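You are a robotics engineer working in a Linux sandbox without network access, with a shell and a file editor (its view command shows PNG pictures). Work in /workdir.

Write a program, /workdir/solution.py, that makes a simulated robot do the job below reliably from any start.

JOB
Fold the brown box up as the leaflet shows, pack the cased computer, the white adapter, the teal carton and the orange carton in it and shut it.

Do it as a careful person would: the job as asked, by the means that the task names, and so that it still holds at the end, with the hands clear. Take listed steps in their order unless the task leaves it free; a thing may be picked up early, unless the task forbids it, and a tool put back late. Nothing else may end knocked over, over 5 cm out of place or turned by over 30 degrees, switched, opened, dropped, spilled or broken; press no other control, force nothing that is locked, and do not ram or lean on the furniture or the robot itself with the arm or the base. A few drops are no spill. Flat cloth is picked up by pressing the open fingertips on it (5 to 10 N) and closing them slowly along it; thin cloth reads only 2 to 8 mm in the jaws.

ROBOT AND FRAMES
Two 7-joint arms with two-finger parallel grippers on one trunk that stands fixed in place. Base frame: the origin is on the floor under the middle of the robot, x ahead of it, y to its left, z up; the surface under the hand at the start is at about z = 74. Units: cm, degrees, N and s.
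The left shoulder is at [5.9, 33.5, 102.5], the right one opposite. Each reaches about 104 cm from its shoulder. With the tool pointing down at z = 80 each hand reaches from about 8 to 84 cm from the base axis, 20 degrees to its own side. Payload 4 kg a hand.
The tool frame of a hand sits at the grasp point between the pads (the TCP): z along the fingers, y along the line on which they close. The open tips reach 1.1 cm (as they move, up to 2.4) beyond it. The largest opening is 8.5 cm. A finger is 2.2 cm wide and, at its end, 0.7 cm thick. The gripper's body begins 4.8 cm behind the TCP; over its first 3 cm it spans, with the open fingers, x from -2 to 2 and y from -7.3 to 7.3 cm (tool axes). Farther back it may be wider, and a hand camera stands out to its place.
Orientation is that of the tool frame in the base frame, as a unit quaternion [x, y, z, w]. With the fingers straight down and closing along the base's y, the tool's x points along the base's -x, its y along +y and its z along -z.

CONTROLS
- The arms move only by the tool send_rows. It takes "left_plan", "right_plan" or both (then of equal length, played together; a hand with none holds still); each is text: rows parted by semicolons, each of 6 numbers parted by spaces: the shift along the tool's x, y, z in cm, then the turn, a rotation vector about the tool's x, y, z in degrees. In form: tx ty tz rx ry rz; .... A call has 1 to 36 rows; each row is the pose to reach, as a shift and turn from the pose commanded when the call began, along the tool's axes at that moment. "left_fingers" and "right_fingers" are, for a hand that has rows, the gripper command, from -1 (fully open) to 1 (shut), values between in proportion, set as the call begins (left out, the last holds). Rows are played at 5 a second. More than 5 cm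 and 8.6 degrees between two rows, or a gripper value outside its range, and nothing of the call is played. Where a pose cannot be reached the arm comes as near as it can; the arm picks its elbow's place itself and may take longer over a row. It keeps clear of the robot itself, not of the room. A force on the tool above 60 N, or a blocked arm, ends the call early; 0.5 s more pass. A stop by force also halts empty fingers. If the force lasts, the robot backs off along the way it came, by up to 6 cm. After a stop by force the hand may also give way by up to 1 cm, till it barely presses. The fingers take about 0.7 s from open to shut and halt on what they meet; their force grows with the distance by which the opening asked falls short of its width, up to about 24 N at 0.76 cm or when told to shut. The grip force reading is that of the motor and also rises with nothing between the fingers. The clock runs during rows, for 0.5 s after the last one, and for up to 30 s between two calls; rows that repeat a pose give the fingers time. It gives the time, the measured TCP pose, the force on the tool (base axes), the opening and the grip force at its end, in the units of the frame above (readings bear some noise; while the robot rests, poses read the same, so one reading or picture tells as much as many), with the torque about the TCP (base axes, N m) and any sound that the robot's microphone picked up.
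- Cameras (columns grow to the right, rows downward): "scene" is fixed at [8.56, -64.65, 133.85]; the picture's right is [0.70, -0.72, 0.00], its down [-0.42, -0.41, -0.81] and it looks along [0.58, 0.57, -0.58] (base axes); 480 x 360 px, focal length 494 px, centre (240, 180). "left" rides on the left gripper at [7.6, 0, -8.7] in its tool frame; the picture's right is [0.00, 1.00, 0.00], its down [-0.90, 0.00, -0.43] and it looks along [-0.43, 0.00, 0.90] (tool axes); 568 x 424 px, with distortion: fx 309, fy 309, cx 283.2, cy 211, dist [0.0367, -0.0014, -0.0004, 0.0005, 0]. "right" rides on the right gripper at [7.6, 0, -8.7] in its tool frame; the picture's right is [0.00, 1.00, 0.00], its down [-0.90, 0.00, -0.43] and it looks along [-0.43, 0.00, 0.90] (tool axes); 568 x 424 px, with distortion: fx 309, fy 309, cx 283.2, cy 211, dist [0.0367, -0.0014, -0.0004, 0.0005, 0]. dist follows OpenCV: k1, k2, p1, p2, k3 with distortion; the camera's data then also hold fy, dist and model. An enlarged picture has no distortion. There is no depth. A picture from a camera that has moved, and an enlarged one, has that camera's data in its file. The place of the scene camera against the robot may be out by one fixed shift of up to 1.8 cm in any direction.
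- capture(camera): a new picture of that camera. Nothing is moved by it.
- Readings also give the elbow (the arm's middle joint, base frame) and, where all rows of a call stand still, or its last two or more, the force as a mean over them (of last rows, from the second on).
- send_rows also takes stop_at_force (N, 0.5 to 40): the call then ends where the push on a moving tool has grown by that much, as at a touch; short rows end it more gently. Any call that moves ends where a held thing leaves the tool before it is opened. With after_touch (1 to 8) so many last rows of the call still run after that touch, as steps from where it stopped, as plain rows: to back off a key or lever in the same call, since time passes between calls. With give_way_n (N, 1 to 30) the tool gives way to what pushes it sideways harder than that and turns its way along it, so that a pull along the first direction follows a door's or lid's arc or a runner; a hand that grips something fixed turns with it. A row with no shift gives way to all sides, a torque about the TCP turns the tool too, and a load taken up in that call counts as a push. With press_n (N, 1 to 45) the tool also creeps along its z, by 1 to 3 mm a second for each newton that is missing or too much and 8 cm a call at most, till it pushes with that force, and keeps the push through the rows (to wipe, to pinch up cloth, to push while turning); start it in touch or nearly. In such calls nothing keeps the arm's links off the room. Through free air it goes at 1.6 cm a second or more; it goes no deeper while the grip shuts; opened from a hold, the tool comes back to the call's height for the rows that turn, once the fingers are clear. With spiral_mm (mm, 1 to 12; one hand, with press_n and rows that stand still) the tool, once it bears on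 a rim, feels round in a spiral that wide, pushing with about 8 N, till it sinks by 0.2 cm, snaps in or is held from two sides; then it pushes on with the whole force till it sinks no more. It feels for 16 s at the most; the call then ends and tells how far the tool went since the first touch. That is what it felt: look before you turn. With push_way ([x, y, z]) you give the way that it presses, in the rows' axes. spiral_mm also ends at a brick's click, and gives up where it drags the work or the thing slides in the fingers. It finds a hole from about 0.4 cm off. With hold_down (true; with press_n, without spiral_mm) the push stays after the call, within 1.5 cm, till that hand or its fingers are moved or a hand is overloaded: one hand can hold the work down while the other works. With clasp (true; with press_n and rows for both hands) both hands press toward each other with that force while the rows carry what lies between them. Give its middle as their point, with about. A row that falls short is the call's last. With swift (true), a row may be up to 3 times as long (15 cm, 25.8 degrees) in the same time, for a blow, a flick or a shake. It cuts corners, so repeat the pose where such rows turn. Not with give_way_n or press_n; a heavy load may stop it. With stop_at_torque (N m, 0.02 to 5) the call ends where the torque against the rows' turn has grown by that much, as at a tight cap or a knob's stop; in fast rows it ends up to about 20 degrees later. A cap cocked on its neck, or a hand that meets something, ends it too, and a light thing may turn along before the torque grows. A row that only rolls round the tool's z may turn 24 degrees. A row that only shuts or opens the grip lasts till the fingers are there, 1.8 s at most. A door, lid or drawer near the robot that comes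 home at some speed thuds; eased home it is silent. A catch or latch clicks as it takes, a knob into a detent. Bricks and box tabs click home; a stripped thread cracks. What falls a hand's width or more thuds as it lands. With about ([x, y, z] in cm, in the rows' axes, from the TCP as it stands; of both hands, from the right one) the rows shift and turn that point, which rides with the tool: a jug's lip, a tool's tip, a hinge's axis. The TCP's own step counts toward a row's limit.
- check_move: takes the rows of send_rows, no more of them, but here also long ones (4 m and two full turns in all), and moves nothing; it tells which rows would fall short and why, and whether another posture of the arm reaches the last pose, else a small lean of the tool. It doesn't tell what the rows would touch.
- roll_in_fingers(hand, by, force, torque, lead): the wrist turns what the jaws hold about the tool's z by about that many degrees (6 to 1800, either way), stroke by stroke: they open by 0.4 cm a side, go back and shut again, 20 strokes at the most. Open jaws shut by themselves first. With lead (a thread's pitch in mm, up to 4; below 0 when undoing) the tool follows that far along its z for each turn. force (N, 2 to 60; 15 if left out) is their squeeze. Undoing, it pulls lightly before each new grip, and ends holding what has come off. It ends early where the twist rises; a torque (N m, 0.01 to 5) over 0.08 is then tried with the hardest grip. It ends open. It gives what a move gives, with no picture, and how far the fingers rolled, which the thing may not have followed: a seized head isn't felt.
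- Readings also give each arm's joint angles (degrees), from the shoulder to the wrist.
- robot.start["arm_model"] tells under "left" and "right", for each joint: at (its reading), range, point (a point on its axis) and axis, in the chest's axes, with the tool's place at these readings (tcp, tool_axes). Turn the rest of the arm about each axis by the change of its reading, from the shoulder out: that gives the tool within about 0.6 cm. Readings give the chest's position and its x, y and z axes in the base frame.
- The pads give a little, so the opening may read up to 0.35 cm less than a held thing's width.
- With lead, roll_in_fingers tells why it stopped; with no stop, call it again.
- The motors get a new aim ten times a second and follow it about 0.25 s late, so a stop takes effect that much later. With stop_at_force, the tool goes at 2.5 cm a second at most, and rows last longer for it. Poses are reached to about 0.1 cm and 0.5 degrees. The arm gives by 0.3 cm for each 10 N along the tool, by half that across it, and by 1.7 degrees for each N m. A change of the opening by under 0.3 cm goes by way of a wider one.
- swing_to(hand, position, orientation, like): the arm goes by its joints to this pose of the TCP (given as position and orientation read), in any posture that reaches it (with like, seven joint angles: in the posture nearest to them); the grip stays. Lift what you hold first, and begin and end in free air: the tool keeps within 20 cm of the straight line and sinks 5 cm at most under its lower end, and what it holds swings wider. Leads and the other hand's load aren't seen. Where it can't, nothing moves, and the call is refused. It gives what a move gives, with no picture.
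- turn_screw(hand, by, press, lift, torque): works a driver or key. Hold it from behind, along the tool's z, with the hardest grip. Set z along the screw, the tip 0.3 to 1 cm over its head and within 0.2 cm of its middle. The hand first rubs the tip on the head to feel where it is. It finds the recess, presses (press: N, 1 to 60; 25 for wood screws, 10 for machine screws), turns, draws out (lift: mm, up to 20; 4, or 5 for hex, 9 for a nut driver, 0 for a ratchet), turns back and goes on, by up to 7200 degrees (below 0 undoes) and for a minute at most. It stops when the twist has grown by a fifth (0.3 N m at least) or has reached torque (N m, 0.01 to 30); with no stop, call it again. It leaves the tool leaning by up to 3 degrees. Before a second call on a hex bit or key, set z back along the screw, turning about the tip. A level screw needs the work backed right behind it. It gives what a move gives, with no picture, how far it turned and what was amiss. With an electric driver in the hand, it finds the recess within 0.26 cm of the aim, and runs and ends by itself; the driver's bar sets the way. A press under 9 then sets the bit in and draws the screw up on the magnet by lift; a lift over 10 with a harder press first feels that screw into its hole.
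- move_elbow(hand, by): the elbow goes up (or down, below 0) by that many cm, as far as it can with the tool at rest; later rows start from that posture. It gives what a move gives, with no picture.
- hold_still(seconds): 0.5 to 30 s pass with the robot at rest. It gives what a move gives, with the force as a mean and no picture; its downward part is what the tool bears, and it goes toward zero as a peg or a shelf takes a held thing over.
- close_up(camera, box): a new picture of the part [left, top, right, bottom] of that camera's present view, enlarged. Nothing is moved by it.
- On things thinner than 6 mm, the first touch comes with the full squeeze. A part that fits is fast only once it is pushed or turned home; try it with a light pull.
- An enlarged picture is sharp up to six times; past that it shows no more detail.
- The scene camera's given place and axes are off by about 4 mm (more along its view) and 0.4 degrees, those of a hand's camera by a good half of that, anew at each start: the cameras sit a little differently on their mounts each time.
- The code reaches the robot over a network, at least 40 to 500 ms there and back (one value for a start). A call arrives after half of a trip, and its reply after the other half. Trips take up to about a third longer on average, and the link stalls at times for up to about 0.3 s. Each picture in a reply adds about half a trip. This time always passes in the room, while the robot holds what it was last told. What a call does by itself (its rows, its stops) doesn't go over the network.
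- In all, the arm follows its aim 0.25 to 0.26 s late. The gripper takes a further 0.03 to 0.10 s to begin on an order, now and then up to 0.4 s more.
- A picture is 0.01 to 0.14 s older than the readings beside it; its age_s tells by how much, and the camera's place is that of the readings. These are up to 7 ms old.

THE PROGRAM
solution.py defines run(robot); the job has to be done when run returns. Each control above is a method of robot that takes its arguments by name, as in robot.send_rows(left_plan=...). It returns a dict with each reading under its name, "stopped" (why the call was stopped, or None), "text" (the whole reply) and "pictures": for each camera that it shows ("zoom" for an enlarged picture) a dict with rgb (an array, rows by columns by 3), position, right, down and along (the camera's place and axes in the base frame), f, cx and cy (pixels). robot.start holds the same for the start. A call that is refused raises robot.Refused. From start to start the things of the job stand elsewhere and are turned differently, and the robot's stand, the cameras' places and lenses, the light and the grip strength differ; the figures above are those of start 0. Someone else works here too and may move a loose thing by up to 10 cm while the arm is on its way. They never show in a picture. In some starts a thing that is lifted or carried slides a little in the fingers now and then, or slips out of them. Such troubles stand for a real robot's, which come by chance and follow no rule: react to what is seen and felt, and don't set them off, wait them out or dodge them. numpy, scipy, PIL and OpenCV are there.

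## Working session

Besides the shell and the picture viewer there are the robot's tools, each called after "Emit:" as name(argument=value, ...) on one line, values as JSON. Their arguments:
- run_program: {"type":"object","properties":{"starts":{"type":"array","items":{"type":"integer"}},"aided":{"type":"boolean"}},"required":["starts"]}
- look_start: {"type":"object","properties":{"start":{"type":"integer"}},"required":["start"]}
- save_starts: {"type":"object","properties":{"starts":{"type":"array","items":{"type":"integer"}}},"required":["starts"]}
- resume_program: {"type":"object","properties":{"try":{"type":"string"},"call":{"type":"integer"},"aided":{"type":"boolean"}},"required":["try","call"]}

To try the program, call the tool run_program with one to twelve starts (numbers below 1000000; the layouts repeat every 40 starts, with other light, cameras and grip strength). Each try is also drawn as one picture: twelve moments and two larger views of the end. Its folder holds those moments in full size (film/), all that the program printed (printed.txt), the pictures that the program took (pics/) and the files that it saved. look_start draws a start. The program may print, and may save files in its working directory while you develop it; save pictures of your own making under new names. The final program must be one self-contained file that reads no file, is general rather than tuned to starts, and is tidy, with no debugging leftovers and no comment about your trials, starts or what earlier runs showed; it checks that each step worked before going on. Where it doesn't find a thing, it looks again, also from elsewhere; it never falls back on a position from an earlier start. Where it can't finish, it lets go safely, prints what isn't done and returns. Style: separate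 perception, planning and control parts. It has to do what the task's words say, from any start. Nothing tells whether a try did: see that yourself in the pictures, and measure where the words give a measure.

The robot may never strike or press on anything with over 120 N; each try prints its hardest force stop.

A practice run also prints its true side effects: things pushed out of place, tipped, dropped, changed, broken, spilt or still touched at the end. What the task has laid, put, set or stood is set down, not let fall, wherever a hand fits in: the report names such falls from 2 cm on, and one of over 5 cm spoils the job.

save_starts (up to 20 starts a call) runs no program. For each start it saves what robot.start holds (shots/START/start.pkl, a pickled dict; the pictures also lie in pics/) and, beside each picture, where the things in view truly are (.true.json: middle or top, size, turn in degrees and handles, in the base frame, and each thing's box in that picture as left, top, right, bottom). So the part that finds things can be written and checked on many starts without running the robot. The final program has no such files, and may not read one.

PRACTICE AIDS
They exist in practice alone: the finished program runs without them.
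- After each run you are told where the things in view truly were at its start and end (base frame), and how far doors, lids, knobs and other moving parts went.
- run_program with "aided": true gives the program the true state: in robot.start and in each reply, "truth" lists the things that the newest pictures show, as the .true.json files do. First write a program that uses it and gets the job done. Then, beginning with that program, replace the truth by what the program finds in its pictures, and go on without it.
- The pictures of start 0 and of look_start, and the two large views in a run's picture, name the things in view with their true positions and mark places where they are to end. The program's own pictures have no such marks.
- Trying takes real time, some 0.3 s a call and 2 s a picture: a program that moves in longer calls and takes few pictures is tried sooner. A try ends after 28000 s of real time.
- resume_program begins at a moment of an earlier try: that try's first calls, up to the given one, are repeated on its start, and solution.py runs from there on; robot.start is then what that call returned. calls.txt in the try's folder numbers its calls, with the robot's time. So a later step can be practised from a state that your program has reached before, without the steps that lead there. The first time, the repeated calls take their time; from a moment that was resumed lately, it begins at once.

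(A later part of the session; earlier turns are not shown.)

View /workdir/runs/087_start249/film.png

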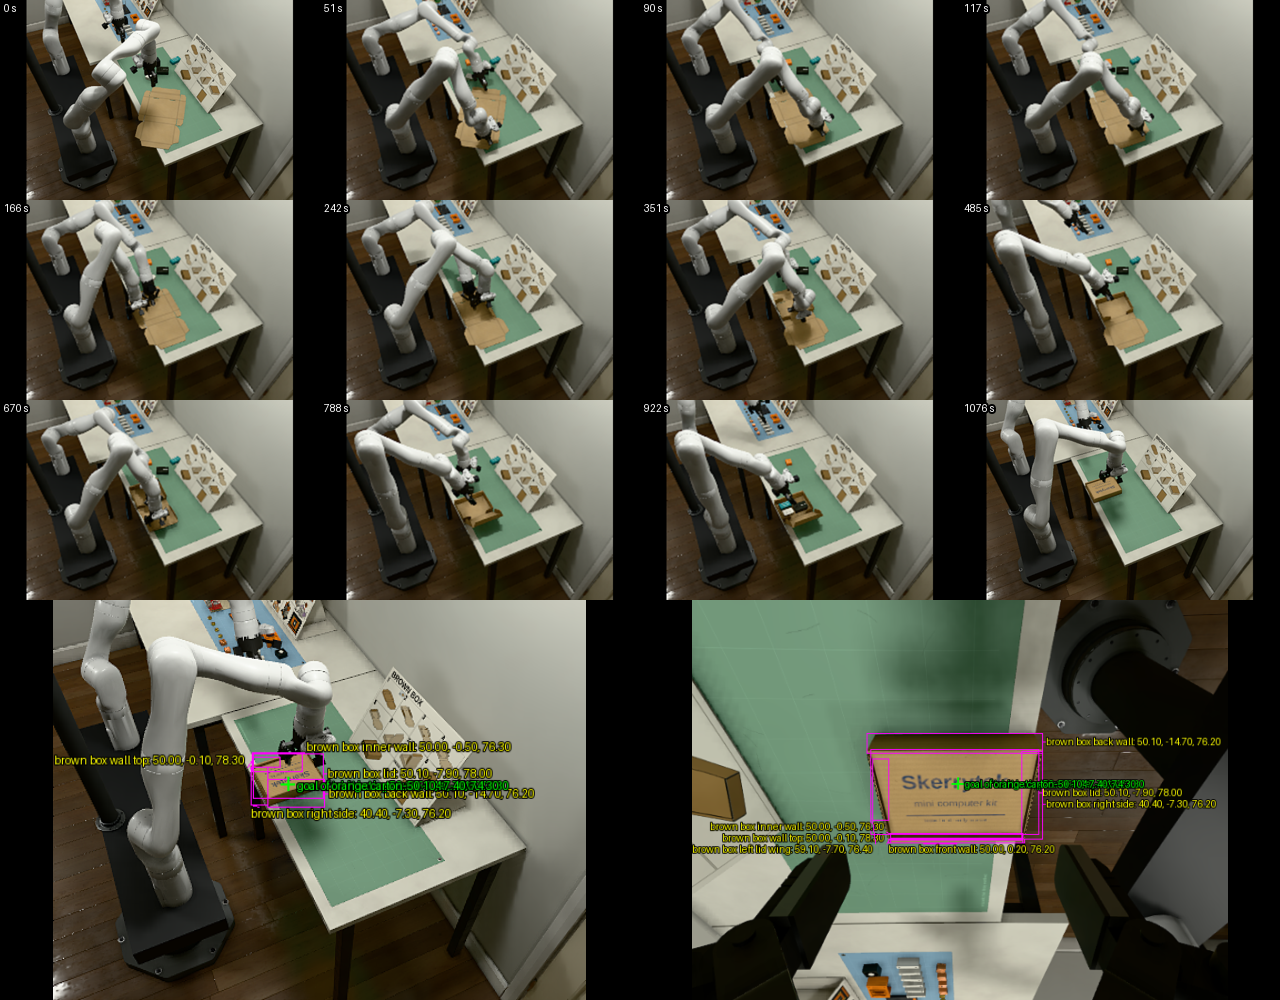

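```bash
cd /workdir && head -12 runs/087_start249/calls.txt; echo ...; for d in runs/087_start*; do echo "$d  pics: $(ls $d/pics | grep -c png)  right: $(ls $d/pics | grep -c 'right.png')  left: $(ls $d/pics | grep -c 'left.png')  scene: $(ls $d/pics | grep -c 'scene.png')"; awk '{print $3}' $d/calls.txt | sort | uniq -c | tr '\n' ' '; echo; done; grep -n "def \|^class " solution.py | sed -n '1,200p'
```

```text
1 10.5 s swing_to
2 20.4 s swing_to
3 21.8 s send_rows
4 22.0 s capture
5 22.4 s capture
6 24.9 s send_rows
7 25.1 s capture
8 31.6 s send_rows
9 35.9 s send_rows
10 38.6 s send_rows
11 40.8 s send_rows
12 42.2 s send_rows
...
runs/087_start221  pics: 57  right: 33  left: 23  scene: 1
    461 s 
runs/087_start226  pics: 60  right: 37  left: 22  scene: 1
    457 s 
runs/087_start230  pics: 63  right: 41  left: 21  scene: 1
    494 s 
runs/087_start234  pics: 62  right: 35  left: 26  scene: 1
    509 s 
runs/087_start238  pics: 68  right: 40  left: 27  scene: 1
    508 s 
runs/087_start242  pics: 55  right: 33  left: 21  scene: 1
    485 s 
runs/087_start246  pics: 58  right: 35  left: 22  scene: 1
    474 s 
runs/087_start249  pics: 61  right: 35  left: 25  scene: 1
    490 s 
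runs/087_start251  pics: 66  right: 37  left: 28  scene: 1
    451 s 
runs/087_start255  pics: 62  right: 37  left: 24  scene: 1
    480 s 
58:class Trouble(Exception):
62:def sind(angle):
66:def cosd(angle):
70:def wrap(angle, period=360):
74:def bearing(vector):
78:def level(heading):
82:def turn(axis, angle):
86:def tilt(lean, toward):
91:def hand_axes(heading, lean=0, toward=0):
97:def blend(a, b, share):
102:def raised(pose, height):
106:class Frame:
109:    def __init__(self, x, y, yaw):
115:    def world(self, points):
118:    def local(self, points):
121:    def pose(self, point, axes, part=TIP):
126:    def offset_to(self, other):
130:    def moved(self, step):
134:def slab(outline, low=0.0, high=CARD):
139:def block(half_x, y0, y1, low=0.0, high=CARD):
143:def standing(item):
149:def both_sides(solid):
153:def cuboid(size):
201:def sample(image, pixels):
208:def shades(tone):
214:def has_colour(tone, ranges):
218:class Camera:
221:    def __init__(self):
225:    def balance(self, rgb):
235:class View:
238:    def __init__(self, picture, camera):
247:    def project(self, points, mount=None):
259:    def shows(self, pixels, margin=2):
263:    def clear_of_fingers(self, pixels):
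270:class Plan:
273:    def __init__(self, x_range, y_range, height, cell):
278:    def picture(self, view):
283:    def stencil(self, polygons, yaw, radius):
293:def correlate(image, kernel):
297:def find_mat(views):
307:def search_box(views, shape, last=None):
325:def outline(view, frame, shape):
348:def card_edges(view, frame, shape, window):
369:def edge_errors(edges, frame, mount=None):
373:def edge_support(views, frame, shape):
380:def fit_box(views, frame, shape, pin=None, calibrate=False):
396:        def errors(values):
411:def follow_box(view, last, shape):
418:def colour_share(view, frame, points, colour):
424:def card_share(view, frame, points):
428:def item_edges(view, item, frame):
445:def item_colour(tone, item):
449:def fit_item(view, item, frame, floor=0.0):
457:    def in_picture(points, states):
478:def find_item(view, item, x_range, y_range, floor=0.0):
509:    def best_fit(frames):
531:def finger_length(opening):
536:def pad_edge(axes, way, opening):
541:def tip_edge(axes, way):
546:def dip(axes):
551:def resting(point, axes):
556:def camera_at(frame, eye, axes):
560:def stretch(hand, pose):
564:def reaches(hand, pose, reach=REACH):
568:def within_reach(hand, pose):
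579:def leaned_to_reach(box, hand, point, axes, toward=None):
589:def hand_balls(pose, opening):
600:def gap_between(balls, others):
604:def gap_to(balls, obstacles):
613:def gap_to_leaflet(balls, mat):
620:def tray_walls(box):
626:def working_distance(mat):
635:def folding_place(mat, places):
641:def closing_place(mat):
646:def lid_place(mat, places):
656:def drag_stroke(box, goal):
665:def grasp_pose(place, floor, axes, width):
670:def best_grasp(hand, item, place, floor, obstacles, mat, for_tray):
694:def handover_pose(hand, pose, place, floor, box, mat, obstacles):
696:    def pose_at(spot):
699:    def merit(spot):
707:def way_out(item, place, box, mat, obstacles):
714:    def merit(shift):
722:def in_tray(box, place):
726:def misplacement(box, item, place):
733:def flap_arc(radius, angle):
739:def ear_push(side, end, angle):
756:def lid_chord(box, radius, angle, lean):
761:def tuck_point(lid, flap, standoff=0.0):
768:def astride_hinge(box, lid, back=0.0):
778:class Slipped(Trouble):
782:class FellShort(Trouble):
786:class Rig:
789:    def __init__(self, robot):
797:    def call(self, name, **arguments):
807:    def pose(self, hand):
811:    def point(self, hand, part=TIP):
815:    def force(self, hand):
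818:    def opening(self, hand):
821:    def trim(self, hand):
825:    def look(self, hand):
828:    def swing(self, hand, pose):
833:    def unwind(self, hand):
840:    def rows(self, paths, step):
854:    def plan_text(self, hand, rows):
860:    def play(self, paths, openings=None, step=4.5, touch=None, carrying=False):
899:    def move(self, hand, path, opening=None, rest=0, **options):
905:    def approach(self, hand, path, opening=None):
910:    def grip(self, hand, opening):
914:    def press(self, hand, pose, force):
929:    def slide(self, hand, shift, force):
936:    def lift(self, hand, height):
949:class Flap:
955:    def __init__(self, job, hand, crease, outward, length, axes):
960:    def part(self):
963:    def at(self, out, up, along=0.0):
967:    def go(self, places, **options):
972:    def pad_place(self):
976:    def catch(self, force, curve, sink=0.1):
1001:    def bend_up(self, force):
1012:    def find_foot(self):
1023:    def fold_over(self, angle, radius, dwell, along):
1035:    def fold(self, flat, force, *over):
1045:def patch(xs, ys, zs):
1049:class Job:
1050:    def __init__(self, robot):
1063:    def overview(self, first=False):
1081:    def view_box(self, y, x=2, opening=0):
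1086:    def measure(self, y, shape=None, opening=0):
1103:    def measure_front(self):
1113:    def survey(self, items):
1132:    def find_near(self, view, item, point, radius, floor):
1137:    def park(self, hand, box=None):
1148:    def drag(self, goal):
1154:        def finger(hand, frame):
1166:    def line_up(self):
1179:    def calibrate(self, views):
1187:    def hold(self, x, y, force, toward=-90):
1194:    def fold_sides(self):
1213:    def fold_ear(self, side, end):
1216:        def at(angle, height=1.5, clear=0.0):
1226:    def right_side_up(self, side):
1233:    def fold_ears(self):
1252:    def raise_front(self):
1276:    def clamp_side(self):
1285:    def crease_front(self):
1290:        def at(y, z):
1303:    def roll_front(self):
1307:        def at(y, z, lean):
1318:    def pinch_front(self):
1325:        def at(y, z, lean, opening):
1340:    def seat_front(self):
1344:        def at(z):
1354:    def front_stands(self):
1361:    def lock_front(self):
1387:    def move_tray(self, goal):
1399:            def at(frame, z):
1411:    def hold_tray(self):
1414:    def grip_lid_flap(self):
1427:    def swing_back_wall(self):
1442:    def fold_back(self):
1462:    def fold_wings(self):
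1482:    def raise_lid(self):
1487:        def at(angle, back=0.0):
1520:    def floor_under(self, item):
1523:    def obstacles(self, item):
1527:    def grasp_for(self, hand, item, for_tray):
1531:    def fit_for_tray(self, item):
1536:    def fetching_hand(self, item):
1544:    def pick(self, hand, item, for_tray):
1578:    def set_down(self, hand, pose, carry):
1596:    def set_aside(self, hand, item, pose):
1604:    def stroke(self, hand, item, shift, offset=0.0):
1617:    def draw_clear(self, hand, item):
1621:    def tip_over(self, hand, item):
1628:    def into_tray(self, item):
1655:    def check_tray(self, items):
1668:    def locate(self, item, waiting):
1685:    def pack(self):
1707:    def tuck_lid(self):
1713:        def left(y, z, axes=front):
1743:    def lid_is_down(self):
1753:    def shut(self):
1766:    def let_go(self):
1770:        def release(hand):
1777:        def rise(hand):
1789:def run(robot):
```

```bash
cd /workdir && python3 - <<'E'
from PIL import Image, ImageDraw
import glob
ds=sorted(glob.glob('runs/087_start*'))
W,H=512,320
m=Image.new('RGB',(W*4,H*3))
for i,d in enumerate(ds):
    im=Image.open(d+'/film.png').convert('RGB').crop((640,600,1280,1000)).resize((W,H))
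    ImageDraw.Draw(im).text((4,4),d[-3:],fill='white')
    m.paste(im,((i%4)*W,(i//4)*H))
m.save('dev/final_ends_087.png')
E
```

```text
(no output)
```

View /workdir/dev/final_ends_087.png

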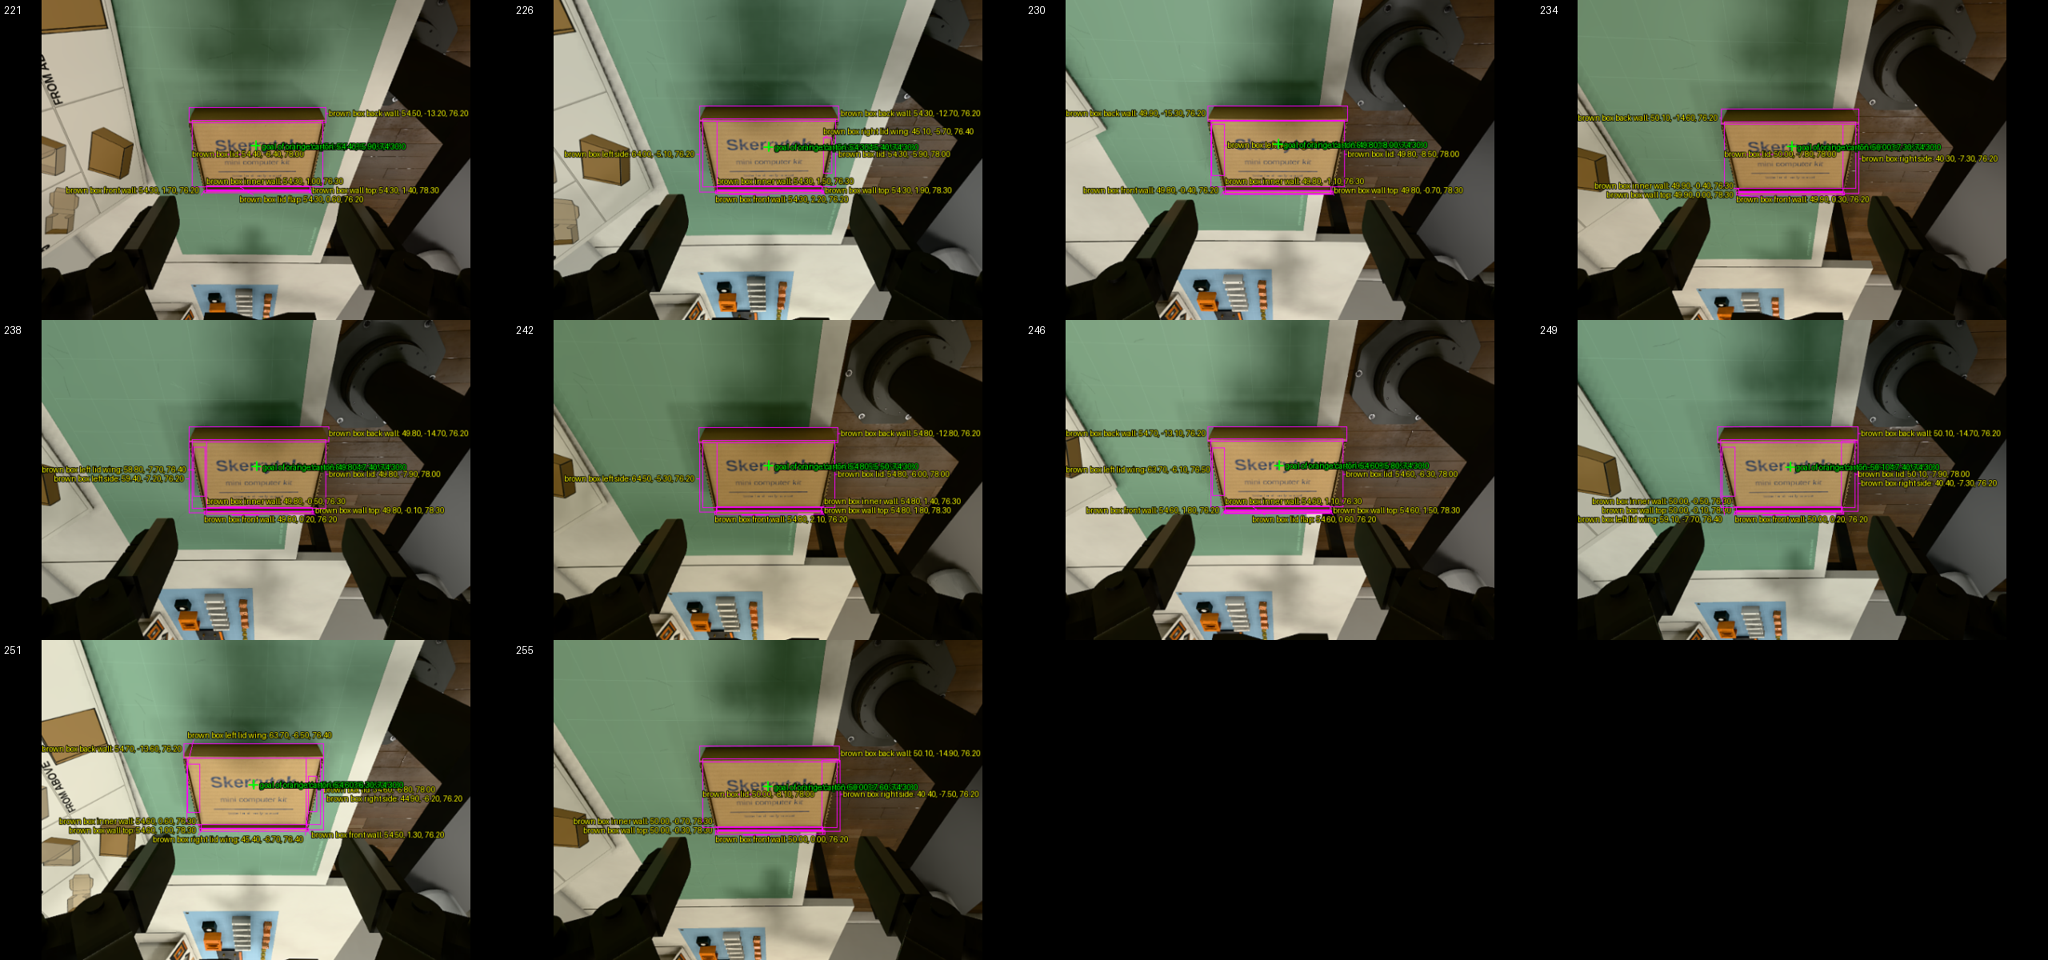

